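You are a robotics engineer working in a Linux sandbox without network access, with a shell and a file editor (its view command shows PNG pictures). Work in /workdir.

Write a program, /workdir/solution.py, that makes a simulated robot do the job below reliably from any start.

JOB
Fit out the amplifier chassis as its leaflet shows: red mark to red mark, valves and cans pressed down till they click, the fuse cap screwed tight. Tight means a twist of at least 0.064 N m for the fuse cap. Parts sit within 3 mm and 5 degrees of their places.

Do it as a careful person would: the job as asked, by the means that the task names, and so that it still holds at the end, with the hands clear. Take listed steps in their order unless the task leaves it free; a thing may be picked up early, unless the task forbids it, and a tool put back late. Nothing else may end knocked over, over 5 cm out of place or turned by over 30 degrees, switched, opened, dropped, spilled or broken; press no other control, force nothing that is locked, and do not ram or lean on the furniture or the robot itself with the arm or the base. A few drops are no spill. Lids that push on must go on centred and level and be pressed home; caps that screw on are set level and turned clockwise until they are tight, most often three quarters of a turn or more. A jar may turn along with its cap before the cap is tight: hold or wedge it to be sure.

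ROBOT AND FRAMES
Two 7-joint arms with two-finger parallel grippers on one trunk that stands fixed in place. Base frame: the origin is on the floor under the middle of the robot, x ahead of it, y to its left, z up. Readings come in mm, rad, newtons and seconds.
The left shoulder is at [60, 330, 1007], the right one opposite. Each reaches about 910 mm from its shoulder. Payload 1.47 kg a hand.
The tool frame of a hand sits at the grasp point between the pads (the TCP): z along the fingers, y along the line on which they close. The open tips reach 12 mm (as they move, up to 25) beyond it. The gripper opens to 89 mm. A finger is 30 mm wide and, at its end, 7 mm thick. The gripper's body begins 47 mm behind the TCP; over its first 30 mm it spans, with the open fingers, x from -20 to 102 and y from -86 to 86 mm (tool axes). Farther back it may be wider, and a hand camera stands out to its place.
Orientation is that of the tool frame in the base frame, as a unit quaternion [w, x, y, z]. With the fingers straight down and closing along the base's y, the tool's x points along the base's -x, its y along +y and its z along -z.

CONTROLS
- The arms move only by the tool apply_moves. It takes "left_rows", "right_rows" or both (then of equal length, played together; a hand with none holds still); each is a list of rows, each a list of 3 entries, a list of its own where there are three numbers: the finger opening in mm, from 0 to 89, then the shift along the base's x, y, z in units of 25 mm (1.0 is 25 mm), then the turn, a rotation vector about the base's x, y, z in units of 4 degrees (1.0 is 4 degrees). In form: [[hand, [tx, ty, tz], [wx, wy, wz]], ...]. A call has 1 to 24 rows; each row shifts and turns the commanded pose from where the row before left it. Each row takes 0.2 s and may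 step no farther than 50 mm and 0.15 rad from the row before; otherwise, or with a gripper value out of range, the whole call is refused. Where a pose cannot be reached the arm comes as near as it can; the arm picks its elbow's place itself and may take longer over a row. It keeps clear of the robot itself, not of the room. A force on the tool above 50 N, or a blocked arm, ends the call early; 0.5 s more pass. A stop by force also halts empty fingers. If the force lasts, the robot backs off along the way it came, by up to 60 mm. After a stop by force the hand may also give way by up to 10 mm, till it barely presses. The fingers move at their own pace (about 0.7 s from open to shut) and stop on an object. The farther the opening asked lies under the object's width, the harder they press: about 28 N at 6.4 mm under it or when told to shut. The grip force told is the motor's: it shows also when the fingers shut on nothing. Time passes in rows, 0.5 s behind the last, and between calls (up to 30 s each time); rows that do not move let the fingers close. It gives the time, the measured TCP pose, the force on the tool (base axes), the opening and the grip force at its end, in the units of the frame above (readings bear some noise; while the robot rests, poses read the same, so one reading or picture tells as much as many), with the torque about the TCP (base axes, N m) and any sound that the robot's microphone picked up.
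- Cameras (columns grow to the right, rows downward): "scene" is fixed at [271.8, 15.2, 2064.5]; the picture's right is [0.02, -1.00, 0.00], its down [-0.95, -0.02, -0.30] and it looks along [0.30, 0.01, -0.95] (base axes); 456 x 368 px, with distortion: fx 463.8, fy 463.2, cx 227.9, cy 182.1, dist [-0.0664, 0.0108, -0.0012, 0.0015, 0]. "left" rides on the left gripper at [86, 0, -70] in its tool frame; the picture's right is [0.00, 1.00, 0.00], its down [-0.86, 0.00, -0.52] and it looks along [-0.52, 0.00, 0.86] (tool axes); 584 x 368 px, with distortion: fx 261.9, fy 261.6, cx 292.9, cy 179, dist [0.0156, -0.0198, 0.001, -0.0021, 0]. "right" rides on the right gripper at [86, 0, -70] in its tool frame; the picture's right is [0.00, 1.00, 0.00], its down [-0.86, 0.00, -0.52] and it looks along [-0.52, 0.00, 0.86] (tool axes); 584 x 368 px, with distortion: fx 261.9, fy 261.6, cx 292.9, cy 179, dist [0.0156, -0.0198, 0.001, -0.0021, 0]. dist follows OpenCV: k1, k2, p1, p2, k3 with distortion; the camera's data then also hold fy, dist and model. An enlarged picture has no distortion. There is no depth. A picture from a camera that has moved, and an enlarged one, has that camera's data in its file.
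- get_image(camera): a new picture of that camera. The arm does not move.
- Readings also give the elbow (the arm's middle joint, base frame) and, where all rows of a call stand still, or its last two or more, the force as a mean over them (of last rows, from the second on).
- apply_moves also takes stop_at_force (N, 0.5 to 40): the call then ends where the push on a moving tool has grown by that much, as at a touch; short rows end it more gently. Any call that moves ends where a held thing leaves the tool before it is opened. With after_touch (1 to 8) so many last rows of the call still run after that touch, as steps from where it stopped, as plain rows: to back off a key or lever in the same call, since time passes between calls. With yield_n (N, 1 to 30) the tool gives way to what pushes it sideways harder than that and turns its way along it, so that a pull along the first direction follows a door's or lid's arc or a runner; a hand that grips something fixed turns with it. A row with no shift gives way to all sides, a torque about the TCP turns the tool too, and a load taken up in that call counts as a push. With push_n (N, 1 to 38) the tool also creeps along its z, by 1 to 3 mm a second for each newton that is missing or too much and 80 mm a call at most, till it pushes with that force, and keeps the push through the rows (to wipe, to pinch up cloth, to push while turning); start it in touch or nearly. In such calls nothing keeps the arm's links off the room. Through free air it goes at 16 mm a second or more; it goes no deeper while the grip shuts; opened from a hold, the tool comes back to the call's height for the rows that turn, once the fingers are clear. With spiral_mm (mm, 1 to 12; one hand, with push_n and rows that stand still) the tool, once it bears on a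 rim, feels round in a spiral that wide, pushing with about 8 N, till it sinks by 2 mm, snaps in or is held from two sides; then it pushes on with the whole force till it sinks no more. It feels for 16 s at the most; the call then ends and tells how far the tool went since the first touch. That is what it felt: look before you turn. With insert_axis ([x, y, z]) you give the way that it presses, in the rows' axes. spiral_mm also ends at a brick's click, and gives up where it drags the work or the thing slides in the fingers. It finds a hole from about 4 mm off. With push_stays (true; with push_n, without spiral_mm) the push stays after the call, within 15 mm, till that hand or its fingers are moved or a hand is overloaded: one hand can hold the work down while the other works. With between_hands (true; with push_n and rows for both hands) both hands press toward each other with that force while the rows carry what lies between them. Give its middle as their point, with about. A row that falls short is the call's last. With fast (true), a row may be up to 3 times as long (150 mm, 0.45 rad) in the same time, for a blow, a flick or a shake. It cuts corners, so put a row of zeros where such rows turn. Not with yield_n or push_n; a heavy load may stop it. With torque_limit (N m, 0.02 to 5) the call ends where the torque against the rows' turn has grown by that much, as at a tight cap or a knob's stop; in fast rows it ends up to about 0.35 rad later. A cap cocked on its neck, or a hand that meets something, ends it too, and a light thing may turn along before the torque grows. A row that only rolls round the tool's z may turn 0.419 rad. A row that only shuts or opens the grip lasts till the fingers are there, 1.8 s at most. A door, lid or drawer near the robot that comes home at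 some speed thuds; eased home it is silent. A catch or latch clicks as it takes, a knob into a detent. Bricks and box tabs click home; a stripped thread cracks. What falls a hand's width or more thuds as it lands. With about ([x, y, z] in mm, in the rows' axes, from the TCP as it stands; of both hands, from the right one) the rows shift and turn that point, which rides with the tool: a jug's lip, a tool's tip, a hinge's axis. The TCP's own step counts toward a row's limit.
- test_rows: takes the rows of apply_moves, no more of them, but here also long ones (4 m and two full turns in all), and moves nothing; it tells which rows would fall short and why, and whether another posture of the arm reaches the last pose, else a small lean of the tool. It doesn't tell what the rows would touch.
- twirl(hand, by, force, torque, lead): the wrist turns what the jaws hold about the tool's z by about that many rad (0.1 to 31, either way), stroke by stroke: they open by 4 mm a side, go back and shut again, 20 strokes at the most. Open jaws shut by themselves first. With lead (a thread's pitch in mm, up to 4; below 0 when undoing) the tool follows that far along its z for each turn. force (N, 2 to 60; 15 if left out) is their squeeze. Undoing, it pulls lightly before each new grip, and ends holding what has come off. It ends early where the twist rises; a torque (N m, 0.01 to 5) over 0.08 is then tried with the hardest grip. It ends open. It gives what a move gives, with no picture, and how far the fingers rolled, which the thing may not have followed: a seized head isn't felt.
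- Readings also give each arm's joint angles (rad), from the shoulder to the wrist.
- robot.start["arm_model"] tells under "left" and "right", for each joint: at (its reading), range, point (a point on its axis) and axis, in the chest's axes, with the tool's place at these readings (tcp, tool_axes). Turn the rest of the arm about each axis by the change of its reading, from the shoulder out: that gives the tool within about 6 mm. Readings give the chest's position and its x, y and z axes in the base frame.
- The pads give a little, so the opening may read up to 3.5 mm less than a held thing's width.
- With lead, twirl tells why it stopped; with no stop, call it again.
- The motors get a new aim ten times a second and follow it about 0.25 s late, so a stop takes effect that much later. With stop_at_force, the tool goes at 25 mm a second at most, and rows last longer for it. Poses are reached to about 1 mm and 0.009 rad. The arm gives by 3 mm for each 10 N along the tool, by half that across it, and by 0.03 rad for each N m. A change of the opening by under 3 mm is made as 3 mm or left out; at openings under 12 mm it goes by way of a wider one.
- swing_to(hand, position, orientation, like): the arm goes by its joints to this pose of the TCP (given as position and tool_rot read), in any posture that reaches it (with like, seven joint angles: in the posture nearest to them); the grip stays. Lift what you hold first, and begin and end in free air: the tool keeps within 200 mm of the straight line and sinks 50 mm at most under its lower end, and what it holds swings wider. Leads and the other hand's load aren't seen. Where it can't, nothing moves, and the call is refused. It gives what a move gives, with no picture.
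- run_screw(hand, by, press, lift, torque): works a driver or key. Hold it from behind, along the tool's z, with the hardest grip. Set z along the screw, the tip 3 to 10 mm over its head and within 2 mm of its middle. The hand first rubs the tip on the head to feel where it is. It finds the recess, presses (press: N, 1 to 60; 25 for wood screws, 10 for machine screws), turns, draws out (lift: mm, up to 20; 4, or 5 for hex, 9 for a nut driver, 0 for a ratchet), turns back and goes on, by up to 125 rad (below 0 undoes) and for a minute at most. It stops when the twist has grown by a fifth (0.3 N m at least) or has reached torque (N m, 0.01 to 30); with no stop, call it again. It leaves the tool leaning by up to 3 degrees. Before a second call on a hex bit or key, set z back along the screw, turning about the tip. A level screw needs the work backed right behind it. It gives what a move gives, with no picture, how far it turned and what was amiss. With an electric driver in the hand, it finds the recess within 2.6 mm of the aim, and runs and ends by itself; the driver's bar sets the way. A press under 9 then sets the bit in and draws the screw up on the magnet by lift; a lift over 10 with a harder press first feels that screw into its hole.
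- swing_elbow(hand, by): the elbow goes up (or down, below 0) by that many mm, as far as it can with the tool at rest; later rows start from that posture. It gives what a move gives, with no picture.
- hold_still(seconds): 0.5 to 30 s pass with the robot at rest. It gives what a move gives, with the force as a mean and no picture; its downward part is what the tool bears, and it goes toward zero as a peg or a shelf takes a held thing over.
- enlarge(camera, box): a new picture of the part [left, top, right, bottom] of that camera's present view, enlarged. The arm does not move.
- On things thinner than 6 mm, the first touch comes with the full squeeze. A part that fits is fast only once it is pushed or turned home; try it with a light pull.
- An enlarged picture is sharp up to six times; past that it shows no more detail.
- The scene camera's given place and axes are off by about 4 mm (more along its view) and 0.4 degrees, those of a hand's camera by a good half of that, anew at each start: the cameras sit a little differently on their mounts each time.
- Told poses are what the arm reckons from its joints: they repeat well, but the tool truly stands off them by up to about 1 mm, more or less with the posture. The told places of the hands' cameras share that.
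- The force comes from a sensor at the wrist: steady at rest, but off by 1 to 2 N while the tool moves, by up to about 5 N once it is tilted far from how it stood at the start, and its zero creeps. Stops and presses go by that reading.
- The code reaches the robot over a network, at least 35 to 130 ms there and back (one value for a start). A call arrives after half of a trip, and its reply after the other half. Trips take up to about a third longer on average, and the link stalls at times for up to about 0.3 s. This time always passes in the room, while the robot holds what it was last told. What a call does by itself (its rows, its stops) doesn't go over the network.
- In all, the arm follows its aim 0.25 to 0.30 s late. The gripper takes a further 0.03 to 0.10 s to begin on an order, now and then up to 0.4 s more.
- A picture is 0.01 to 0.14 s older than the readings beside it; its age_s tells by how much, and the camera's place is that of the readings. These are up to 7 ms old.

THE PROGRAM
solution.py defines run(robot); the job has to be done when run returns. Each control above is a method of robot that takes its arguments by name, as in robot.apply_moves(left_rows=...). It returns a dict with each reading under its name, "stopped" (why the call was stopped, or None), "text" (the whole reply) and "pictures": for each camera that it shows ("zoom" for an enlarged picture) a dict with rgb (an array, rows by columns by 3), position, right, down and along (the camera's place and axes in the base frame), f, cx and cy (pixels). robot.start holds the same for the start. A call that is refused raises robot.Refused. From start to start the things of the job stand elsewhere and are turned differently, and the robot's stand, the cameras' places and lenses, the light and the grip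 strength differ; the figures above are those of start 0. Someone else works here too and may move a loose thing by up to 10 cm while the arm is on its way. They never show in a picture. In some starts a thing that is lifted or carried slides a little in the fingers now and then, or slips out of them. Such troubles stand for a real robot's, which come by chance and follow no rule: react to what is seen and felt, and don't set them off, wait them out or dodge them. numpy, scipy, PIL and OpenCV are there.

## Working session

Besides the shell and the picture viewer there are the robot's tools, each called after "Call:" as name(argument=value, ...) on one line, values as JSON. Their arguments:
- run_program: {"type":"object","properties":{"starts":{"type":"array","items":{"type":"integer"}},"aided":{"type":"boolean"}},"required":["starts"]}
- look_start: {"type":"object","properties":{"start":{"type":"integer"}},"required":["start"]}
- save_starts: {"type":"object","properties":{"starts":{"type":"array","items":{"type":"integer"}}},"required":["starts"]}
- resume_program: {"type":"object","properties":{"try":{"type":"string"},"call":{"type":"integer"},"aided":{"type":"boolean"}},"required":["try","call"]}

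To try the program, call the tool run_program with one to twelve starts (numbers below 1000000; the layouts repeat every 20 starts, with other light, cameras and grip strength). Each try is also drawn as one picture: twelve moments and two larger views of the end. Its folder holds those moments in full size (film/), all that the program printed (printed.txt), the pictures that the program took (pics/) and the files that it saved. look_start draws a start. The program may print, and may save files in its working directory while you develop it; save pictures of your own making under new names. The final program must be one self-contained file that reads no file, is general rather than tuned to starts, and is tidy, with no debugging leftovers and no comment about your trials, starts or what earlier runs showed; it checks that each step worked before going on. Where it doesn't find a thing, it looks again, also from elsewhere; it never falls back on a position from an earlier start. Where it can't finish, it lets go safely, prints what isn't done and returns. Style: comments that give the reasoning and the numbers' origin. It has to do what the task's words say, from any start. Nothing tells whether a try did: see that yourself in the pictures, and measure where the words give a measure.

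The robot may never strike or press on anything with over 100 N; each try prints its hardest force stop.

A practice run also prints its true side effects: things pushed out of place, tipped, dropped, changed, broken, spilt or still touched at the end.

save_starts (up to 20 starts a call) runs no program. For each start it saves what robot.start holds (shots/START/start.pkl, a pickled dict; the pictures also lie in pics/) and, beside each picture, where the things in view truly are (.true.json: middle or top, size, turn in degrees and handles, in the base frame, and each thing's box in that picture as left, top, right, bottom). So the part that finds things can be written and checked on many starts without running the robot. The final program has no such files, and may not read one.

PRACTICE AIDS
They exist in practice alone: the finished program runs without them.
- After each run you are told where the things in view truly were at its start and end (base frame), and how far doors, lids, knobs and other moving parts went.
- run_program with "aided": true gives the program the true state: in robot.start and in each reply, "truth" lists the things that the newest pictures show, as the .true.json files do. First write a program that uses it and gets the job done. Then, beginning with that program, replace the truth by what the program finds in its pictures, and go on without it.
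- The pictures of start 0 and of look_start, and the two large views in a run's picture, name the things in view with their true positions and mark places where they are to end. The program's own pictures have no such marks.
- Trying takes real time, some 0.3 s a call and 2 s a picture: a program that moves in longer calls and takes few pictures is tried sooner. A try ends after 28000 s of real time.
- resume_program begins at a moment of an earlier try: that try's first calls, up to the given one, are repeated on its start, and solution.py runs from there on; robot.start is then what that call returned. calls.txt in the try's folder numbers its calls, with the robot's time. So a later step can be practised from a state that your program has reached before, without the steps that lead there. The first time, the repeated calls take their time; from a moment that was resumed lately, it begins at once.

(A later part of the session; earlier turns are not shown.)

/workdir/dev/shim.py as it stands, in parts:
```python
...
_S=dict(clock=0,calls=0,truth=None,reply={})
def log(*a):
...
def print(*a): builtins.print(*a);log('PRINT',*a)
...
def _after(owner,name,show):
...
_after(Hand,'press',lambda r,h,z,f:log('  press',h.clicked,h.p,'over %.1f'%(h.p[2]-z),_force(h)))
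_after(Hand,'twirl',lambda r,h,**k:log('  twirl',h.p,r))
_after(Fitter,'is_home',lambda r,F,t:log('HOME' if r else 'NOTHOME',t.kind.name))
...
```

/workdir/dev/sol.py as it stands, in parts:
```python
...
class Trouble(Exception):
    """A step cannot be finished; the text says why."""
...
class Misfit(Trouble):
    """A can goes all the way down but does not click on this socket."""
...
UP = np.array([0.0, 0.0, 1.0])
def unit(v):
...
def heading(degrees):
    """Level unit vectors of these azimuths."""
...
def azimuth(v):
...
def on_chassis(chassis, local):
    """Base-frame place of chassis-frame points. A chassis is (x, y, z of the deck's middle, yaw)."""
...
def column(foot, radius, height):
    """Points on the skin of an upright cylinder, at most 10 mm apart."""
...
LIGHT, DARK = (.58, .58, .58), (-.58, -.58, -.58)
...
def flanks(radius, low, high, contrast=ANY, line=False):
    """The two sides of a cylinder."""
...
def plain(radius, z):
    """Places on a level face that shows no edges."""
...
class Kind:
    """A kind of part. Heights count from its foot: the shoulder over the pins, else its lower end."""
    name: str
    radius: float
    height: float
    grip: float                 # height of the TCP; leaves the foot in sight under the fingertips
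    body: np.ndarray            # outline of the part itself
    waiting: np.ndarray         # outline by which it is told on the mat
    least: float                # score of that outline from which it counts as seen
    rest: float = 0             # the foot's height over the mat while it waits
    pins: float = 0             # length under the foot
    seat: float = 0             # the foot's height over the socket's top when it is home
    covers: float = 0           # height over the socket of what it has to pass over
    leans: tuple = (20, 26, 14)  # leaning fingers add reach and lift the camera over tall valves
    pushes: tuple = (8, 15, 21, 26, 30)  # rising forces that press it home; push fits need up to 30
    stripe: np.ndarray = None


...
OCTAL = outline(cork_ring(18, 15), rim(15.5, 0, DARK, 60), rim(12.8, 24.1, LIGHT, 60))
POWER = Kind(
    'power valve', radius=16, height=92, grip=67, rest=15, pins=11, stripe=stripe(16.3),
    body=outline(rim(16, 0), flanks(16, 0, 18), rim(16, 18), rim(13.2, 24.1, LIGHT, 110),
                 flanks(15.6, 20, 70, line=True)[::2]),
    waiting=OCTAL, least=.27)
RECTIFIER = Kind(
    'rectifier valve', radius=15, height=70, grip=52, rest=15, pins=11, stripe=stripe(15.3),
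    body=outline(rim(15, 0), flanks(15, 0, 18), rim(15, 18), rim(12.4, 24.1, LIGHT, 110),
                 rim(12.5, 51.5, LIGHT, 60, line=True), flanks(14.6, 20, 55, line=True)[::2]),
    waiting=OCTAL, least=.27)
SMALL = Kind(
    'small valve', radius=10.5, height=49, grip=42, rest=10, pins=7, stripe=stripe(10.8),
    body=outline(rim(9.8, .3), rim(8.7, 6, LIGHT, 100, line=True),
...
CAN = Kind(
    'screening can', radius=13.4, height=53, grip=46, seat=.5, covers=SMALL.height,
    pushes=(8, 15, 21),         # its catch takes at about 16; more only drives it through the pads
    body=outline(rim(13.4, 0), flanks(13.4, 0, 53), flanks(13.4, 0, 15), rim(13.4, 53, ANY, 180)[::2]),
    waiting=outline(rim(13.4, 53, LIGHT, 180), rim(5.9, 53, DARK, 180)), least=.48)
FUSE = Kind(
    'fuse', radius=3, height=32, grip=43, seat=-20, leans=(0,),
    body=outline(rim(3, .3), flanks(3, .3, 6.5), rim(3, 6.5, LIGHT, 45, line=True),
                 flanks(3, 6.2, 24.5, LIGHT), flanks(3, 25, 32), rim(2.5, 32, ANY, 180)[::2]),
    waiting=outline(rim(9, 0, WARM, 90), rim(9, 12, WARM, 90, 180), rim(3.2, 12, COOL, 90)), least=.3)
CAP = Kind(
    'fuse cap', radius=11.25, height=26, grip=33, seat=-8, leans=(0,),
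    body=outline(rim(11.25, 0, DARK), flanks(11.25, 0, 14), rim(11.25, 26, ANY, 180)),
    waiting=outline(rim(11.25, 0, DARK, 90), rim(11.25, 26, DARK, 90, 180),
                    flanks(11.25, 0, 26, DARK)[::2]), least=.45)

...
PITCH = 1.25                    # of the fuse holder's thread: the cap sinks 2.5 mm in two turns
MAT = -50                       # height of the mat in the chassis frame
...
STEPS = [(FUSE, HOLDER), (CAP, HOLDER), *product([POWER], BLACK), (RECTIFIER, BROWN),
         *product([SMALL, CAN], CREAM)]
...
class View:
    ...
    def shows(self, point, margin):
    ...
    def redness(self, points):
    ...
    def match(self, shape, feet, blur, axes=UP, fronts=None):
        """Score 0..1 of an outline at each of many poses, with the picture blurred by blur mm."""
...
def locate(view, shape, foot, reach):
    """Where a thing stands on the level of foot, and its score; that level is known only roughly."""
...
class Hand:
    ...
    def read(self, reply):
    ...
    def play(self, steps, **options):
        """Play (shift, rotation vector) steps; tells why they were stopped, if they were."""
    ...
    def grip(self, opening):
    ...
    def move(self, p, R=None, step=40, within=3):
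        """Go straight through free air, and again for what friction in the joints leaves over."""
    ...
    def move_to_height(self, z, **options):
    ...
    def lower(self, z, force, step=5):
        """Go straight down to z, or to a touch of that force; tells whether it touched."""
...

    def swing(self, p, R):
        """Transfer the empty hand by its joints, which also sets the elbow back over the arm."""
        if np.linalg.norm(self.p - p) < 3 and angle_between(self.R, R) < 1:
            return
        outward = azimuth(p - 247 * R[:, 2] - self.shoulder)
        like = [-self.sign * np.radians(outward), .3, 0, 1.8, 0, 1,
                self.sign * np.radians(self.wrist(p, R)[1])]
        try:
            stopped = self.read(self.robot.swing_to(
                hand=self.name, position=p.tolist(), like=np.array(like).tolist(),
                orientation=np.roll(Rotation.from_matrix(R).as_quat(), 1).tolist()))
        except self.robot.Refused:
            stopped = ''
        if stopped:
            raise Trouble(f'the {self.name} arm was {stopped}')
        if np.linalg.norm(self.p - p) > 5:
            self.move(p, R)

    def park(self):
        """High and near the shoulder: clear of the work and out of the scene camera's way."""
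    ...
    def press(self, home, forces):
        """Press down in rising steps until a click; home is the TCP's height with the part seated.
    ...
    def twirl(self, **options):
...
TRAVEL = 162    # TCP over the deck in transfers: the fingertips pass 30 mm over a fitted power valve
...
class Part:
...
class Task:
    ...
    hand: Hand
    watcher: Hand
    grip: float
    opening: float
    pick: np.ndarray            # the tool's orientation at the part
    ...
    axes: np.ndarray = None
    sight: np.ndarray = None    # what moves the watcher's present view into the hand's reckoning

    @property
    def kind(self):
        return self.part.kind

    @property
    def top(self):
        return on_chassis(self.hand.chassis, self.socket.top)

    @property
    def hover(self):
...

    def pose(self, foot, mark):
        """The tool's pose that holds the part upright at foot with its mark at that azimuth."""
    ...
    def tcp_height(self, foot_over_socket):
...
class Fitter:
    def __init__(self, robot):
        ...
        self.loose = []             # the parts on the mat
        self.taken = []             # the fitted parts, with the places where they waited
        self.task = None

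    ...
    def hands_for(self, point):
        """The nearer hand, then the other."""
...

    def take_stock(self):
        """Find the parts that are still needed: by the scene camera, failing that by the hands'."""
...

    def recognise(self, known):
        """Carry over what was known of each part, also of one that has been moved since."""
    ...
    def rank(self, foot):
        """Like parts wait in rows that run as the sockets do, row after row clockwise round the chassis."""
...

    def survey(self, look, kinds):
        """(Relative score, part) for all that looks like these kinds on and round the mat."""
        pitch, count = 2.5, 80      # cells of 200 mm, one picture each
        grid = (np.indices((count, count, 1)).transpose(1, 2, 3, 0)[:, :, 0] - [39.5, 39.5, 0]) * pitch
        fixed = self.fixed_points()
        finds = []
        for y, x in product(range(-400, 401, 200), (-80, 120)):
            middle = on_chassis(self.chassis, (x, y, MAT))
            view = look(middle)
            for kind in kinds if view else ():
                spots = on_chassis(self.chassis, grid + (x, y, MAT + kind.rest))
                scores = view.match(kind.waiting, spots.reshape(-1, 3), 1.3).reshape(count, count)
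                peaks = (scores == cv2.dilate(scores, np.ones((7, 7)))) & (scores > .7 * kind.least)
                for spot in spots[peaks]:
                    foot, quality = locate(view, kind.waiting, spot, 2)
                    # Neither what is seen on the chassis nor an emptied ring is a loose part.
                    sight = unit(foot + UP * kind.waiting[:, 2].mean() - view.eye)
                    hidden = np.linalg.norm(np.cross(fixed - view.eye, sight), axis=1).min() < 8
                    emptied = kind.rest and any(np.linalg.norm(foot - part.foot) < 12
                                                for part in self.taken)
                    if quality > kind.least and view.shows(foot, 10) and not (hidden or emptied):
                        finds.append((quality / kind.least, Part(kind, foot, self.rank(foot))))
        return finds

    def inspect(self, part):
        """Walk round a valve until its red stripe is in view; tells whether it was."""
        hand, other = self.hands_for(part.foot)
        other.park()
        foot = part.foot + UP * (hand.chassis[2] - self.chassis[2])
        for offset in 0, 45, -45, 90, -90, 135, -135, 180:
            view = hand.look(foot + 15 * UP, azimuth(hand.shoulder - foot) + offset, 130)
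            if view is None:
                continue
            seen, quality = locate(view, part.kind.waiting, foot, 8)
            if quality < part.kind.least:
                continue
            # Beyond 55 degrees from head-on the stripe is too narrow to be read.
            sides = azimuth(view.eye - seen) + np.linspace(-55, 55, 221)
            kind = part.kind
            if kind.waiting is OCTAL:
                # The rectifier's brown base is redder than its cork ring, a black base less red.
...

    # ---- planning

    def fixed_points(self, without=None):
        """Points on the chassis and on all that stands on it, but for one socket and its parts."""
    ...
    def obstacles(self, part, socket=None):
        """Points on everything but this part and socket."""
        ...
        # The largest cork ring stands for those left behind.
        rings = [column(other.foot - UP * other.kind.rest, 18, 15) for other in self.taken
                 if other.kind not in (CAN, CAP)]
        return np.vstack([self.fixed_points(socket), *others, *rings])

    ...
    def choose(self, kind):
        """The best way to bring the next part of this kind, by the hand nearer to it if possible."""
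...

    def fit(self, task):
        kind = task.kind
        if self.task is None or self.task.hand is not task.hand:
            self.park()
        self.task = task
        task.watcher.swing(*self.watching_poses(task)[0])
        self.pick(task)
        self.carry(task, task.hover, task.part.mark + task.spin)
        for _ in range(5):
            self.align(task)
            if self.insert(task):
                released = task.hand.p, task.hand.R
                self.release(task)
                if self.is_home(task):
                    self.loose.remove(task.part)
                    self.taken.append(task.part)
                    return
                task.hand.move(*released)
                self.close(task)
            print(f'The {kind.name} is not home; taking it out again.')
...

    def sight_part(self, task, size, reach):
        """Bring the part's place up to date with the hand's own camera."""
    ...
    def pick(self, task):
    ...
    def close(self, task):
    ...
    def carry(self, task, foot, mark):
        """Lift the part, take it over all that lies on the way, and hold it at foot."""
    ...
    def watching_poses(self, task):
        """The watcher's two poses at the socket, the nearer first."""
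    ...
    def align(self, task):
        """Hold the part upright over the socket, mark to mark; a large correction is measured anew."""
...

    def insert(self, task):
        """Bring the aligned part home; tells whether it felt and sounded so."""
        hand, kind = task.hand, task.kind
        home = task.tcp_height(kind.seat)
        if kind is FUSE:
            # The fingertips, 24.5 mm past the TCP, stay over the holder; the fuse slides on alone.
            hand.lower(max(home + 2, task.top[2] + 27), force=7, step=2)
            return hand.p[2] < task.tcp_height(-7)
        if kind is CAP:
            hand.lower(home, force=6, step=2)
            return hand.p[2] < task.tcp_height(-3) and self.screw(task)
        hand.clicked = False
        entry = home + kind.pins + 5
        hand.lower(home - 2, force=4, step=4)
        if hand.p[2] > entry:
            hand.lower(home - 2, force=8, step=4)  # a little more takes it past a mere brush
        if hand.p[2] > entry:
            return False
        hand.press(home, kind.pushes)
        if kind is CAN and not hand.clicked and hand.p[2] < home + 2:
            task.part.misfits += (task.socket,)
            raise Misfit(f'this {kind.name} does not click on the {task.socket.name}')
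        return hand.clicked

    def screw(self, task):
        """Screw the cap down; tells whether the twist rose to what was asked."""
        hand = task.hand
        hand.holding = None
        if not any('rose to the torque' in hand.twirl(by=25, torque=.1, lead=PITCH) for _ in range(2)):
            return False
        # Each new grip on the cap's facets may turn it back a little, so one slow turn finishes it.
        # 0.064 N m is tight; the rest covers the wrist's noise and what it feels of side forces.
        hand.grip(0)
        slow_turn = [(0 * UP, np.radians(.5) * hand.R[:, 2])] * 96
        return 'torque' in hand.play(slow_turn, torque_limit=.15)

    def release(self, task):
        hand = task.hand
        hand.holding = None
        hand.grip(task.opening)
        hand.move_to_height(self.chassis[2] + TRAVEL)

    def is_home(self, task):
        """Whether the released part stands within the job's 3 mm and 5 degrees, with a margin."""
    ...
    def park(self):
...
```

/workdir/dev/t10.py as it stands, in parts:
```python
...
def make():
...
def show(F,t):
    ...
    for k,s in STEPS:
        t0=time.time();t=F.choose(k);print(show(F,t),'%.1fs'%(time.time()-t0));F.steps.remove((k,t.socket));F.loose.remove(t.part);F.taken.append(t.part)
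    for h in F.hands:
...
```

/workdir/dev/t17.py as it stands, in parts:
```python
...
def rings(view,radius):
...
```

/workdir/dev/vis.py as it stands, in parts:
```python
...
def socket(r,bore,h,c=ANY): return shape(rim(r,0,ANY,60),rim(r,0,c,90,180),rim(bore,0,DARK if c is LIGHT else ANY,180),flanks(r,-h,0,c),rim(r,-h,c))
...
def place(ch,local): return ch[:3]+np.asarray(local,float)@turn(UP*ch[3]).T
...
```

```bash
cd /workdir/dev; python - <<'E'
s=open('sol.py').read()
def rep(a,b,n=1):
    global s
    assert s.count(a)==n,(a,s.count(a));s=s.replace(a,b)
def between(a,b,new):
    global s
    i=s.index(a);j=s.index(b,i);s=s[:i]+new+s[j:]
rep("flanks(11.25, 0, 26, DARK)[::2]), least=.45)","flanks(11.25, 0, 26, DARK)[::2], plain(6, 26)), least=.36)")
between("    def take_stock(self):","    def recognise(self",'''    def missing(self):
        """How many of each kind are needed and not yet found."""
        return Counter(kind for kind, _ in self.steps) - Counter(part.kind for part in self.loose)

    def take_stock(self):
        """Find the parts that are still needed: by the scene camera, failing that by the hands'."""
        def sought():
            return {POWER if kind is RECTIFIER else kind for kind in self.missing()}

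        known, self.loose = self.loose, []
        for look in self.look_by_scene, self.look_by_hand:
            self.park()
            for quality, part in self.survey(look, sought()) if sought() else ():
                # Two parts cannot stand within 18 mm: the better outline has the place.
                if part.kind not in sought() or any(
                        np.linalg.norm((part.foot - other.foot)[:2]) < 18 for other in self.loose):
                    continue
                # Clutter scores up to 1.3 times a kind's least; what may be clutter is seen from near.
                sure = part.kind.stripe is None and quality > 1.45
                if (sure or self.inspect(part)) and part.kind in self.missing():
                    self.loose.append(part)
        self.recognise(known)

''')
between("    def survey(self, look, kinds):","    # ---- planning",'''    def survey(self, look, kinds):
        """(Score over the kind's least, part) for all that may be one of these kinds, best first."""
        pitch, count = 2.5, 80      # cells of 200 mm on and round the mat, one picture each
        grid = (np.indices((count, count, 1)).transpose(1, 2, 3, 0)[:, :, 0] - [39.5, 39.5, 0]) * pitch
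        # What is seen on the chassis is no loose part, nor is an emptied ring.
        others = np.vstack([self.fixed_points(), *self.rings])
        finds = []
        for y, x in product(range(-400, 401, 200), (-80, 120)):
            view = look(on_chassis(self.chassis, (x, y, MAT)))
            for kind in kinds if view else ():
                spots = on_chassis(self.chassis, grid + (x, y, MAT + kind.rest))
                scores = view.match(kind.waiting, spots.reshape(-1, 3), 1.3).reshape(count, count)
                peaks = (scores == cv2.dilate(scores, np.ones((7, 7)))) & (scores > .7 * kind.least)
                for spot in spots[peaks]:
                    foot, quality = locate(view, kind.waiting, spot, 2)
                    sight = unit(foot + UP * kind.waiting[:, 2].mean() - view.eye)
                    free = np.linalg.norm(np.cross(others - view.eye, sight), axis=1).min() > 8
                    if free and quality > .85 * kind.least and view.shows(foot, 10):
                        finds.append((quality / kind.least, Part(kind, foot, self.rank(foot))))
        return sorted(finds, key=lambda find: -find[0])

    def inspect(self, part):
        """Walk round a part until it is in plain view, a valve with its stripe; tells whether it was."""
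        hand, other = self.hands_for(part.foot)
        other.park()
        foot = part.foot + UP * (hand.chassis[2] - self.chassis[2])
        for offset in 0, 45, -45, 90, -90, 135, -135, 180:
            view = hand.look(foot + 15 * UP, azimuth(hand.shoulder - foot) + offset, 130)
            if view is None:
                continue
            kind = part.kind
            seen, quality = locate(view, kind.waiting, foot, 8)
            if quality < kind.least or np.linalg.norm(seen - foot) > 8:
                continue
            if kind.stripe is not None:
                # Beyond 55 degrees from head-on the stripe is too narrow to be read.
                sides = azimuth(view.eye - seen) + np.linspace(-55, 55, 221)
                if kind.waiting is OCTAL:
                    # The rectifier's brown base is redder than its cork ring, a black base less red.
                    base, cork = (view.redness(seen + radius * heading(sides) + z * UP)
                                  for radius, z in ((15.5, 9), (18, -6)))
                    kind = RECTIFIER if base > cork else POWER
                scores = view.match(kind.stripe, np.tile(seen, (len(sides), 1)), .5, UP, heading(sides))
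                if scores.max() <= max(.42, scores[0], scores[-1]):
                    continue
                part.mark = sides[scores.argmax()]
            part.kind, part.foot = kind, seen
            return True
        return False

''')
rep("""        self.taken = []             # the fitted parts, with the places where they waited
""","""        self.rings = []             # the tops of the cork rings that have been emptied
""")
rep("""        rings = [column(other.foot - UP * other.kind.rest, 18, 15) for other in self.taken
                 if other.kind not in (CAN, CAP)]
""","""        rings = [column(top - 15 * UP, 18, 15) for top in self.rings]
""")
between("    def fit(self, task):","    def sight_part(self",'''    def fit(self, task):
        if self.task is None or self.task.hand is not task.hand:
            self.park()
        self.task = task
        task.watcher.swing(*self.watching_poses(task)[0])
        self.pick(task)
        self.carry(task, task.hover, task.mark)
        for _ in range(5):
            self.align(task)
            if self.insert(task) and self.let_go(task):
                self.loose.remove(task.part)
                if task.kind.ring:
                    self.rings.append(task.part.foot + UP * (task.kind.ring - task.kind.rest))
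                return
            print(f'The {task.kind.name} is not home; taking it out again.')
            self.withdraw(task)
        raise Trouble(f'the {task.kind.name} does not go home in the {task.socket.name}')

''')
rep("""    rest: float = 0             # the foot's height over the mat while it waits
""","""    ring: float = 0             # height of the cork ring that it waits in
    rest: float = 0             # the foot's height over the mat while it waits
""")
rep("grip=67, rest=15","grip=67, ring=15, rest=15");rep("grip=52, rest=15","grip=52, ring=15, rest=15");rep("grip=42, rest=10","grip=42, ring=10, rest=10");rep("grip=43, seat","grip=43, ring=12, seat")
rep("task.part.mark + task.spin","task.mark",2)
rep("""    @property
    def top(self):""","""    @property
    def mark(self):
        return self.part.mark + self.spin

    @property
    def top(self):""")
rep("""present view into the hand's reckoning
""","""present view into the hand's reckoning
    screwed: bool = False       # whether a cap is on its thread
""")
between("    def insert(self, task):","    def is_home(self",'''    def insert(self, task):
        """Bring the aligned part home; tells whether it felt and sounded so."""
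        home = task.tcp_height(task.kind.seat)
        if task.kind is FUSE:
            # The fingertips, 24.5 mm past the TCP, stay over the holder; the fuse slides on alone.
            return task.hand.enter(task.tcp_height(-7), max(home + 2, task.top[2] + 27))
        if task.kind is CAP:
            return task.hand.enter(task.tcp_height(-2.5), home) and self.screw(task)
        return self.push(task, home)

    def push(self, task, home):
        """Push a valve or can home; tells whether it clicked."""
        hand, kind = task.hand, task.kind
        hand.clicked = False
        entry = home + kind.pins + 5
        hand.lower(home - 2, force=4, step=4)
        if hand.p[2] > entry:
            hand.lower(home - 2, force=8, step=4)  # a little more takes it past a mere brush
        if hand.p[2] > entry:
            return False
        hand.press(home, kind.pushes)
        if kind is CAN and not hand.clicked and hand.p[2] < home + 2:
            task.part.misfits += (task.socket,)
            raise Misfit(f'this {kind.name} does not click on the {task.socket.name}')
        return hand.clicked

    def screw(self, task):
        """Screw the cap down; tells whether the twist rose to what was asked."""
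        hand = task.hand
        hand.holding, task.screwed = None, True
        if not any('rose to the torque' in hand.twirl(by=25, torque=.1, lead=PITCH) for _ in range(2)):
            return False
        # Each new grip on the cap's facets may turn it back a little, so a slow turn finishes it,
        # twice over since the grip itself loads the wrist at first. 0.064 N m is tight; the rest
        # covers the wrist's noise and what it feels of side forces.
        hand.grip(0)
        slow_turn = [(0 * UP, np.radians(.5) * hand.R[:, 2])] * 96
        return all('torque' in hand.play(slow_turn, torque_limit=.15) for _ in range(2))

    def let_go(self, task):
        """Release the part and check it; one that is not home is gripped again."""
        hand = task.hand
        held = hand.p, hand.R
        hand.holding = None
        hand.grip(task.opening)
        hand.move_to_height(self.chassis[2] + TRAVEL)
        if self.is_home(task):
            return True
        hand.move(held[0] + 40 * UP, held[1])
        if hand.lower(held[0][2], force=5, step=20):
            raise Trouble(f'the {task.kind.name} is not home and stands in the way of the fingers')
        self.close(task)
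        return False

    def withdraw(self, task):
        """Take the part back up to where it is lined up."""
        hand = task.hand
        if task.screwed:
            task.screwed = False
            hand.twirl(by=-25, lead=-PITCH)
            self.close(task)
            # That leaves the wrist at the end of its roll; a swing, well clear, brings it back.
            hand.move_to_height(self.chassis[2] + TRAVEL, step=10)
            hand.swing(hand.p, task.pose(task.hover, task.mark)[1])
        hand.move_to_height(task.tcp_height(task.hover[2] - task.top[2]), step=5)

''')
rep('''    def swing(self, p, R):''','''    def enter(self, inside, end):
        """Lower a close fit to end, feeling round if it lands on the rim; tells whether it got inside."""
        self.lower(end, force=6, step=2)
        if self.p[2] > inside:
            self.play([np.zeros((2, 3))] * 2, push_n=8, spiral_mm=2)
        return self.p[2] < inside

    def swing(self, p, R):''')
rep('''"""Transfer the empty hand by its joints,''','''"""Transfer the hand by its joints,''')
open('sol.py','w').write(s)
s=open('t10.py').read()
rep("F.taken.append(t.part)","k.ring and F.rings.append(t.part.foot+UP*(k.ring-k.rest))")
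open('t10.py','w').write(s)
s=open('shim.py').read()
rep("_after(Hand,'twirl'","_after(Hand,'enter',lambda r,h,i,e:log('  enter',r,h.p,'inside by %.1f'%(i-h.p[2]),[l for l in _S['reply']['text'].split('\\n') if 'first touch' in l]))\n_after(Fitter,'inspect',lambda r,F,p:log('  inspect',r,p.kind.name,p.foot))\n_after(Hand,'twirl'")
open('shim.py','w').write(s)
E
python t10.py | sed -n 3,15p | cut -c1-120 | tail -3; cat > t19.py <<'E'
from t12 import *
for tag in('above','grasp'):
    Q=[]
    for e in D:
        if e['name']=='fuse cap' and e['tag']==tag:
            g,q=locate(view(e)[0],CAP.waiting,e['foot']+[1.5,-1.5,0],6);Q.append((round(q,2),round(np.linalg.norm(g-e['foot']),1)))
    print(tag,*['%.2f/%.1f'%x for x in sorted(Q)])
E
python t19.py
cat > t20.py <<'E'
# planner on randomly moved parts
from t10 import *;from multiprocessing import Pool
def job(seed):
    rng=np.random.default_rng(seed);F=make();idx=[1,2,3,4,5,0][seed%6];p=F.loose[idx]
    while True:
        f=p.foot+heading(rng.uniform(0,360))*rng.uniform(40,100)
        if not(565<f[0]<835 and f[1]>-385):continue
        O=F.obstacles(p);gap=np.linalg.norm((O-f)[:,:2],axis=1).min()-max(p.kind.radius,9)
        if gap>8:break
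    p.foot=f
    for k,s in STEPS:
        if k.stripe is not None:
            q=[x for x in F.loose if x.kind is k][0];F.loose.remove(q);F.steps.remove((k,s));continue
        try:t=F.choose(k)
        except PartLost as e:return 'FAIL %s %s gap %.0f %s left %d'%(p.kind.name,f[:2],gap,e,len(F.steps))
        if t.hand.name=='left':return 'left '+show(F,t)
        F.steps.remove((k,t.socket));F.loose.remove(t.part);k.ring and F.rings.append(t.part.foot+UP*(k.ring-k.rest))
if __name__=='__main__':
    R=Pool(2).map(job,range(90));print('\n'.join(r for r in R if r),sum(r is None for r in R))
E
time OMP_NUM_THREADS=1 python t20.py
```

```text
screening can    r [ 773. -304.] cream socket 2  side  -40> -42 lean 20 grip 46 open 43 clear 18.9 4.9 spare 46 20 1.0s
screening can    r [ 693. -269.] cream socket 3  side  -43> -42 lean 20 grip 46 open 43 clear 15.0 5.1 spare 113 54 1.8s
screening can    r [ 693. -334.] cream socket 4  side  -42> -42 lean 20 grip 46 open 43 clear 89.8 4.9 spare 123 85 1.3s
above 0.58/1.3 0.60/0.2 0.60/1.2 0.60/1.6 0.61/0.7 0.61/0.7 0.61/0.9 0.61/1.2 0.62/0.6 0.62/0.6 0.62/0.8 0.63/0.5 0.63/1.1 0.64/0.9 0.64/1.0 0.64/1.2 0.66/1.1 0.68/1.1
grasp 0.41/0.7 0.41/1.1 0.43/1.4 0.45/0.3 0.45/1.2 0.52/0.4 0.60/1.9 0.61/2.0 0.62/0.6 0.63/0.8 0.63/1.6 0.64/0.8 0.64/1.0 0.65/0.9 0.65/1.1 0.67/1.3 0.67/1.4 0.68/0.9
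FAIL screening can [ 783.7 -190.6] gap 10 no hand can get at a screening can left 1
FAIL fuse cap [ 607.5 -227.2] gap 13 no hand can get at a fuse left 13
FAIL fuse cap [ 599.3 -279.9] gap 13 no hand can get at a fuse left 13 87
real	3m17.865s
user	5m53.298s
sys	0m28.644s
```

```bash
cd /workdir; ls; ls dev; wc dev/sol.py; sed -n 1,420p dev/sol.py
```

```text
dev
pics
runs
shots
solution.py
start0
cal.pkl
ds.py
e1.py
e2.py
e3.py
e4.py
e5.py
e6.py
e7.py
e8.py
e8a.py
fitk.py
held.pkl
ik.py
kin.py
lib0.py
lib1.py
meas.py
mont.py
own.pkl
own.py
par.pkl
pl.sh
reach.py
sc.pkl
shapes.py
shim.py
sol.py
sol_v1.py
sol_v2.py
sum7.py
sum8.py
surv.py
t1.py
t10.py
t11.py
t12.py
t13.py
t14.py
t15.py
t16.py
t17.py
t18.py
t19.py
t2.py
t20.py
t3.py
t4.py
t5.py
t6.py
t7.py
t8.py
t9.py
up.py
v2.py
vis.py
x1.py
x2.py
x3.py
x4.py
 1220  7391 59359 dev/sol.py
"""Fit out the valve amplifier chassis in the order of its leaflet.

The scene camera finds the chassis and the loose parts, and each hand calibrates its own camera on
the sockets. Then, part by part, one hand carries the part to just above its socket while the other
hand's camera looks on from two sides. Part and socket are measured in the same pictures, so neither
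the errors of cameras and arms nor a slip in the fingers enter the alignment. The part is pressed or
screwed home, released and looked at once more.

Lengths are in mm and forces in N. Azimuths and leans are in degrees, rotation vectors in rad.
"""
from collections import Counter
from dataclasses import dataclass, replace
from itertools import permutations, product

import cv2
import numpy as np
from scipy.optimize import least_squares, linear_sum_assignment
from scipy.spatial.transform import Rotation


class Trouble(Exception):
    """A step cannot be finished; the text says why."""


class PartLost(Trouble):
    """The part is not where it was seen, or no longer in the fingers."""


class ChassisLost(Trouble):
    """A socket is not where it was seen."""


class Misfit(Trouble):
    """A can goes all the way down but does not click on this socket."""


# ---------------------------------------------------------------------------------------- geometry

UP = np.array([0.0, 0.0, 1.0])


def unit(v):
    return v / np.linalg.norm(v, axis=-1, keepdims=True)


def heading(degrees):
    """Level unit vectors of these azimuths."""
    angle = np.radians(degrees)
    return np.stack([np.cos(angle), np.sin(angle), 0 * angle], -1)


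def azimuth(v):
    return np.degrees(np.arctan2(v[1], v[0]))


def wrap(degrees):
    return (degrees + 180) % 360 - 180


def turn(rotation_vector):
    return Rotation.from_rotvec(rotation_vector).as_matrix()


def angle_between(first, second):
    """Degrees by which two orientations differ."""
    return np.degrees(Rotation.from_matrix(first @ second.T).magnitude())


def frame(axis, front):
    """Rows x, y, z of the frame with z along axis and x toward front."""
    side = unit(np.cross(axis, front))
    return np.stack([np.cross(side, axis), side, axis], -2)


def posture(side, lean=0, toward=None):
    """Tool orientation: fingers down, camera at azimuth side, fingers leaning toward an azimuth."""
    about = np.cross(heading(side if toward is None else toward), UP)
    return turn(np.radians(lean) * about) @ frame(-UP, heading(side)).T


def on_chassis(chassis, local):
    """Base-frame place of chassis-frame points. A chassis is (x, y, z of the deck's middle, yaw)."""
    front = heading(chassis[..., 3])
    local = np.asarray(local, float)
    return (chassis[..., :3] + local[..., :1] * front + local[..., 1:2] * np.cross(UP, front)
            + local[..., 2:] * UP)


def column(foot, radius, height):
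    """Points on the skin of an upright cylinder, at most 10 mm apart."""
    levels = np.linspace(0, height, int(height // 10) + 2)[:, None, None]
    return (foot + radius * heading(np.arange(0, 360, 30)) + levels * UP).reshape(-1, 3)


def block(*spans):
    """Points that fill a box, at most 12 mm apart."""
    return np.array(list(product(*(np.linspace(a, b, int((b - a) // 12) + 2) for a, b in spans))))


# ---------------------------------------------------------------------------------------- outlines
# All things here are round, so each is known by the edges that a camera sees of it. An outline has
# one row per edge point: its place (x toward the camera, z along the axis), the edge's direction,
# the expected step of log R, G, B from outside to inside, whether it is a thin line instead, and
# whether an edge there speaks for the thing (1) or against it (-1).

ANY = (0, 0, 0)
LIGHT, DARK = (.58, .58, .58), (-.58, -.58, -.58)
RED = (1.2, -1.2, 0)
WARM, COOL = (.9, 0, -.9), (-.9, 0, .9)


def edge(points, directions, contrast, line=False, vote=1):
    return np.column_stack([points, directions, np.tile([*contrast, line, vote], (len(points), 1))])


def rim(radius, z, contrast=ANY, span=75, middle=0, line=False):
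    """An arc round the axis, reaching span degrees to each side of middle."""
    angles = middle + np.linspace(-span, span, max(4, round(span / 7.5)), endpoint=span < 180)
    return edge(radius * heading(angles) + z * UP, heading(angles + 90), contrast, line)


def flanks(radius, low, high, contrast=ANY, line=False):
    """The two sides of a cylinder."""
    count = int(np.clip((high - low) / 2.5, 3, 10))
    side = np.repeat([1, -1], count)[:, None]
    z = np.tile(np.linspace(low, high, count + 2)[1:-1], 2)[:, None]
    return edge(side * [0, radius, 0] + z * UP, side * UP, contrast, line)


def plain(radius, z):
    """Places on a level face that shows no edges."""
    angles = np.arange(0, 360, 15)
    return edge(radius * heading(angles) + z * UP, heading(4 * angles), ANY, vote=-1)


def outline(*edges):
    return np.vstack(edges).astype(np.float32)


def stripe(radius, low=0.6, high=16.2, half_width=1.4):
    """The red mark on a valve; here x points to the mark, not to the camera."""
    y = np.tile([-.6, 0, .6], 2) * half_width
    ends = edge(np.column_stack([0 * y, y, np.repeat([low, high], 3)]),
                np.repeat([[0, 1, 0], [0, -1, 0]], 3, axis=0), RED)
    border = outline(flanks(half_width, low, high, RED), ends)
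    border[:, 0] = radius
    return border


def cork_ring(radius, height):
    """The ring that a valve waits in, with z = 0 at its top."""
    return outline(rim(radius, -height, WARM, 90),
                   rim(radius, 0, WARM, 22, 90), rim(radius, 0, WARM, 22, -90))


# ----------------------------------------------------------------------------------- the amplifier
# The sizes are those of the kit's parts, measured on enlarged pictures.

@dataclass(frozen=True, eq=False)
class Kind:
    """A kind of part. Heights count from its foot: the shoulder over the pins, else its lower end."""
    name: str
    radius: float
    height: float
    grip: float                 # height of the TCP; leaves the foot in sight under the fingertips
    body: np.ndarray            # outline of the part itself
    waiting: np.ndarray         # outline by which it is told on the mat
    least: float                # score of that outline from which it counts as seen
    ring: float = 0             # height of the cork ring that it waits in
    rest: float = 0             # the foot's height over the mat while it waits
    pins: float = 0             # length under the foot
    seat: float = 0             # the foot's height over the socket's top when it is home
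    covers: float = 0           # height over the socket of what it has to pass over
    leans: tuple = (20, 26, 14)  # leaning fingers add reach and lift the camera over tall valves
    pushes: tuple = (8, 15, 21, 26, 30)  # rising forces that press it home; push fits need up to 30
    stripe: np.ndarray = None


# Power valves and rectifier look alike from above; a look from the side tells them apart.
OCTAL = outline(cork_ring(18, 15), rim(15.5, 0, DARK, 60), rim(12.8, 24.1, LIGHT, 60))
POWER = Kind(
    'power valve', radius=16, height=92, grip=67, ring=15, rest=15, pins=11, stripe=stripe(16.3),
    body=outline(rim(16, 0), flanks(16, 0, 18), rim(16, 18), rim(13.2, 24.1, LIGHT, 110),
                 flanks(15.6, 20, 70, line=True)[::2]),
    waiting=OCTAL, least=.27)
RECTIFIER = Kind(
    'rectifier valve', radius=15, height=70, grip=52, ring=15, rest=15, pins=11, stripe=stripe(15.3),
    body=outline(rim(15, 0), flanks(15, 0, 18), rim(15, 18), rim(12.4, 24.1, LIGHT, 110),
                 rim(12.5, 51.5, LIGHT, 60, line=True), flanks(14.6, 20, 55, line=True)[::2]),
    waiting=OCTAL, least=.27)
SMALL = Kind(
    'small valve', radius=10.5, height=49, grip=42, ring=10, rest=10, pins=7, stripe=stripe(10.8),
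    body=outline(rim(9.8, .3), rim(8.7, 6, LIGHT, 100, line=True),
                 rim(8.7, 30.3, LIGHT, 75, line=True), flanks(10.3, 1, 34, line=True)),
    waiting=outline(cork_ring(13, 10), rim(10.2, 0, COOL, 60), rim(8.7, 30.3, LIGHT, 45, line=True)),
    least=.25)
CAN = Kind(
    'screening can', radius=13.4, height=53, grip=46, seat=.5, covers=SMALL.height,
    pushes=(8, 15, 21),         # its catch takes at about 16; more only drives it through the pads
    body=outline(rim(13.4, 0), flanks(13.4, 0, 53), flanks(13.4, 0, 15), rim(13.4, 53, ANY, 180)[::2]),
    waiting=outline(rim(13.4, 53, LIGHT, 180), rim(5.9, 53, DARK, 180)), least=.48)
FUSE = Kind(
    'fuse', radius=3, height=32, grip=43, ring=12, seat=-20, leans=(0,),
    body=outline(rim(3, .3), flanks(3, .3, 6.5), rim(3, 6.5, LIGHT, 45, line=True),
                 flanks(3, 6.2, 24.5, LIGHT), flanks(3, 25, 32), rim(2.5, 32, ANY, 180)[::2]),
    waiting=outline(rim(9, 0, WARM, 90), rim(9, 12, WARM, 90, 180), rim(3.2, 12, COOL, 90)), least=.3)
CAP = Kind(
    'fuse cap', radius=11.25, height=26, grip=33, seat=-8, leans=(0,),
    body=outline(rim(11.25, 0, DARK), flanks(11.25, 0, 14), rim(11.25, 26, ANY, 180)),
    waiting=outline(rim(11.25, 0, DARK, 90), rim(11.25, 26, DARK, 90, 180),
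                    flanks(11.25, 0, 26, DARK)[::2], plain(6, 26)), least=.36)


@dataclass(frozen=True, eq=False)
class Socket:
    name: str
    top: tuple                  # middle of its top in the chassis frame
    radius: float
    outline: np.ndarray


def valve_socket(name, top, radius, bore, colour):
    hole = rim(bore, 0, DARK if colour is LIGHT else ANY, 180)
    return Socket(name, top, radius, outline(
        rim(radius, 0, ANY, 60), rim(radius, 0, colour, 90, 180), hole,
        flanks(radius, -top[2], 0, colour), rim(radius, -top[2], colour)))


# The chassis frame has x from the row of cream sockets toward the black ones. All red marks of the
# sockets point the other way, to the chassis' front.
CREAM = [valve_socket(f'cream socket {n + 1}', (-50, y, 9), 13.8, 7, LIGHT)
         for n, y in enumerate((135, 80, 25, -30))]
BLACK = [valve_socket(f'black socket {n + 1}', (40, y, 14), 17.4, 10.8, DARK)
         for n, y in enumerate((34, -34))]
BROWN = valve_socket('brown socket', (-40, -136, 14), 17.4, 10.8, RED)
HOLDER = Socket('fuse holder', (-55, -82, 24), 9.9, outline(
    rim(6, 0, ANY, 180), rim(3.9, 0, DARK, 180), flanks(6, -8, 0), rim(9.9, -8),
    flanks(9.9, -24, -8, DARK), rim(9.9, -24, DARK)))
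SOCKETS = [*CREAM, *BLACK, BROWN, HOLDER]

PITCH = 1.25                    # of the fuse holder's thread: the cap sinks 2.5 mm in two turns
MAT = -50                       # height of the mat in the chassis frame
CHASSIS_POINTS = np.vstack([
    block((-85, 85), (-165, 165), (MAT, 0)),
    block((5, 76), (79, 162), (0, 61)), block((5, 76), (-162, -79), (0, 61))])  # the transformers

# The leaflet's order; it leaves that among like parts free.
STEPS = [(FUSE, HOLDER), (CAP, HOLDER), *product([POWER], BLACK), (RECTIFIER, BROWN),
         *product([SMALL, CAN], CREAM)]


# ------------------------------------------------------------------------------------------ seeing

class View:
    """An enlarged (so undistorted) picture, with its camera's place and axes."""

    def __init__(self, picture):
        self.told_eye = np.array(picture['position'], float)
        self.told_axes = np.column_stack([picture[key] for key in ('right', 'down', 'along')])
        self.eye, self.axes = self.told_eye, self.told_axes
        self.f, self.centre = picture['f'], np.array([picture['cx'], picture['cy']])
        # Steps of the logarithm do not depend on brightness or colour cast; 12 tames dark grain.
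        self.tone = np.log(np.asarray(picture['rgb'], np.float32) + 12)
        self.blurred = {}

    def correct(self, mount):
        """Apply the camera's mounting error: a shift and a rotation vector in its own axes."""
        self.eye = self.told_eye + self.told_axes @ mount[:3]
        self.axes = self.told_axes @ turn(mount[3:])
        return self

    def pixels(self, points):
        local = (points - self.eye) @ self.axes
        return local[..., :2] / local[..., 2:] * self.f + self.centre

    def shows(self, point, margin):
        pixel = self.pixels(point)
        return np.all((pixel > margin) & (pixel < np.array(self.tone.shape[1::-1]) - margin))

    def redness(self, points):
        pixels = self.pixels(points)[None].astype(np.float32)
        tone = cv2.remap(self.tone, pixels, None, cv2.INTER_LINEAR)[0]
        return np.median(tone[:, 0] - tone[:, 1])

    def match(self, shape, feet, blur, axes=UP, fronts=None):
        """Score 0..1 of an outline at each of many poses, with the picture blurred by blur mm."""
        frames = frame(np.broadcast_to(axes, feet.shape), self.eye - feet if fronts is None else fronts)
        frames = (frames @ self.axes).astype(np.float32)
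        origins = ((feet - self.eye) @ self.axes).astype(np.float32)[:, None]
        points, directions = shape[:, :3] @ frames + origins, shape[:, 3:6] @ frames
        flat = points[..., :2] / points[..., 2:]
        along = directions[..., :2] - flat * directions[..., 2:]
        along /= np.hypot(along[..., :1], along[..., 1:]) + 1e-6

        # Blurs come in half octaves, so that few of them have to be computed.
        sigma = 2 ** (round(2 * np.log2(max(.8, blur * self.f / origins[..., 2].mean()))) / 2)
        if sigma not in self.blurred:
            self.blurred[sigma] = cv2.GaussianBlur(self.tone, (0, 0), sigma)
        contrast, line, votes = shape[:, 6:9], shape[:, 9:10], shape[:, 10]
        pixels = flat * np.float32(self.f) + self.centre.astype(np.float32)
        outward = along[..., ::-1] * np.float32([-sigma, sigma]) * (1.2 + .8 * line)
        inner, middle, outer = (
            cv2.remap(self.blurred[sigma], pixels + k * outward, None, cv2.INTER_LINEAR,
                      borderMode=cv2.BORDER_REPLICATE) for k in (-1, 0, 1))
        step = np.where(line > 0, 2 * middle - inner - outer, inner - outer)
        strength = np.where(contrast.any(1), np.einsum('nmc,mc->nm', step, contrast).clip(0),
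                            np.sqrt(np.einsum('nmc,nmc->nm', step, step)))
        # Saturating lets many faint edges outvote a few glints.
        return strength / (strength + .2) @ votes / np.sum(votes > 0)


RANDOM = np.random.default_rng(0)


def search(score, spread, coarse, fine=.2, first=1500, rounds=12):
    """Maximise score(offsets, blur) by differential evolution while the blur shrinks."""
    spread = np.array(spread, float)
    offsets = RANDOM.normal(size=(first, len(spread))) * spread
    offsets[0] = 0
    for k in range(rounds):
        scores = score(offsets, max(fine, coarse * .72 ** k))
        best = offsets[np.argsort(-scores)[:max(12, 60 - 6 * k)]]
        a, b, c = best[RANDOM.integers(len(best), size=(3, 60 * len(spread)))]
        jitter = RANDOM.normal(size=a.shape) * spread * .1 * .65 ** k
        offsets = np.vstack([best, a + .6 * (b - c) + jitter])
    return best[0], scores.max()


def line_up(view, things, reach, plane=None, fine=.2):
    """The shift of up to about reach that fits upright things (outline, place) best, and its score.

    The shift lies in the plane of two given axes, else in that of the picture.
    """
    plane = view.axes.T[:2] if plane is None else plane

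    def score(offsets, blur):
        return np.mean([view.match(shape, at + offsets @ plane, blur) for shape, at in things], 0)

    offset, quality = search(score, [reach / 2] * 2, max(.5, reach / 8), fine,
                             first=int(np.clip(20 * reach ** 2, 100, 2000)), rounds=10)
    return offset @ plane, quality


def locate(view, shape, foot, reach):
    """Where a thing stands on the level of foot, and its score; that level is known only roughly."""
    shift, quality = line_up(view, [(shape, foot)], reach, np.eye(3)[:2], fine=.4)
    return foot + shift, quality


def chassis_score(view, poses, blur):
    return np.mean([view.match(s.outline, on_chassis(poses, s.top), blur) for s in SOCKETS], 0)


def spot_chassis(view):
    """A rough chassis pose from a wide view from above, or None.

    Any two light rings with dark middles may be the outer cream sockets. Their known distance gives
    the depth, and all eight sockets then vote.
    """
    benches = 500, 1050         # plausible heights; rules out the small chassis on the leaflet
    ring = 0
    # 10.4 mm is midway between bore and rim; seen at a slant, the rings look smaller.
    for radius in np.array([10.4, 7.5]) * view.f / (view.eye[2] - np.mean(benches)):
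        grey = cv2.GaussianBlur(view.tone.mean(2), (0, 0), radius / 5)
        around = [cv2.warpAffine(grey, np.c_[np.eye(2), radius * heading(angle)[:2]], None,
                                 borderMode=cv2.BORDER_REPLICATE) for angle in range(0, 360, 45)]
        ring = np.maximum(ring, np.sort(around, 0)[1] - grey)
    rows, columns = np.nonzero(ring == cv2.dilate(ring, np.ones((7, 7))))
    pixels = np.c_[columns, rows][np.argsort(-ring[rows, columns])[:60]]
    rays = np.c_[(pixels - view.centre) / view.f, np.ones(len(pixels))] @ view.axes.T
    rays /= -rays[:, 2:]

    poses = []
    for first, last in product(rays, rays):
        depth = (CREAM[0].top[1] - CREAM[-1].top[1]) / (np.linalg.norm(first - last) + 1e-9)
        if benches[0] < view.eye[2] - depth < benches[1]:
            yaw = azimuth(first - last) - 90
            deck = on_chassis(np.r_[view.eye + depth * first, yaw], np.negative(CREAM[0].top))
            poses.append(np.r_[deck, yaw])
    return poses[chassis_score(view, np.array(poses), 2.5).argmax()] if poses else None


def refine_chassis(view, chassis):
    """The chassis pose and its score; the rough pose is least sure along the line of sight."""
    basis = np.eye(4)
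    basis[:3, :3] = frame(unit(chassis[:3] - view.eye), view.axes[:, 0])
    offset, quality = search(lambda x, blur: chassis_score(view, chassis + x @ basis, blur),
                             [2, 2, 15, 1], coarse=2, first=1000)
    return chassis + offset @ basis, quality


def calibrate(views, chassis):
    """A hand camera's mounting error and the chassis pose, from the sockets in views from all round."""
    mount = np.zeros(6)
    # The first pass has to bridge the scene camera's error: 4 mm and 0.4 degrees over a metre.
    for reach, socket_reach in (22, 2.5), (3, 1.2):
        marks = []
        for index, view in enumerate(views):
            view.correct(mount)
            sockets = [s for s in SOCKETS if view.shows(on_chassis(chassis, s.top), 25)]
            things = [(s.outline, on_chassis(chassis, s.top)) for s in sockets]
            common = line_up(view, things, reach)[0] if things else 0
            for socket, (shape, at) in zip(sockets, things):
                shift, quality = line_up(view, [(shape, at + common)], socket_reach)
                if quality > .4:
                    marks.append((index, socket.top, view.pixels(at + common + shift)))
        if len(marks) < 3 * len(views):
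            raise ChassisLost('a hand camera sees too few of the sockets')

        def misfit(x):
            """In standard deviations: of a mark, of the mounting, and of each pose of the arm."""
            slack = x[10:].reshape(-1, 3)
            errors = [(views[i].correct(x[:6]).pixels(on_chassis(x[6:10], top) + slack[i]) - pixel)
                      * np.linalg.norm(views[i].eye - chassis[:3]) / views[i].f
                      for i, top, pixel in marks]
            return np.r_[np.ravel(errors) / .15, x[:3] / 3, x[3:6] / .005, x[10:] / .5]

        start = np.r_[mount, chassis, np.zeros(3 * len(views))]
        solution = least_squares(misfit, start, loss='soft_l1', x_scale='jac').x
        mount, chassis = solution[:6], solution[6:10]
```

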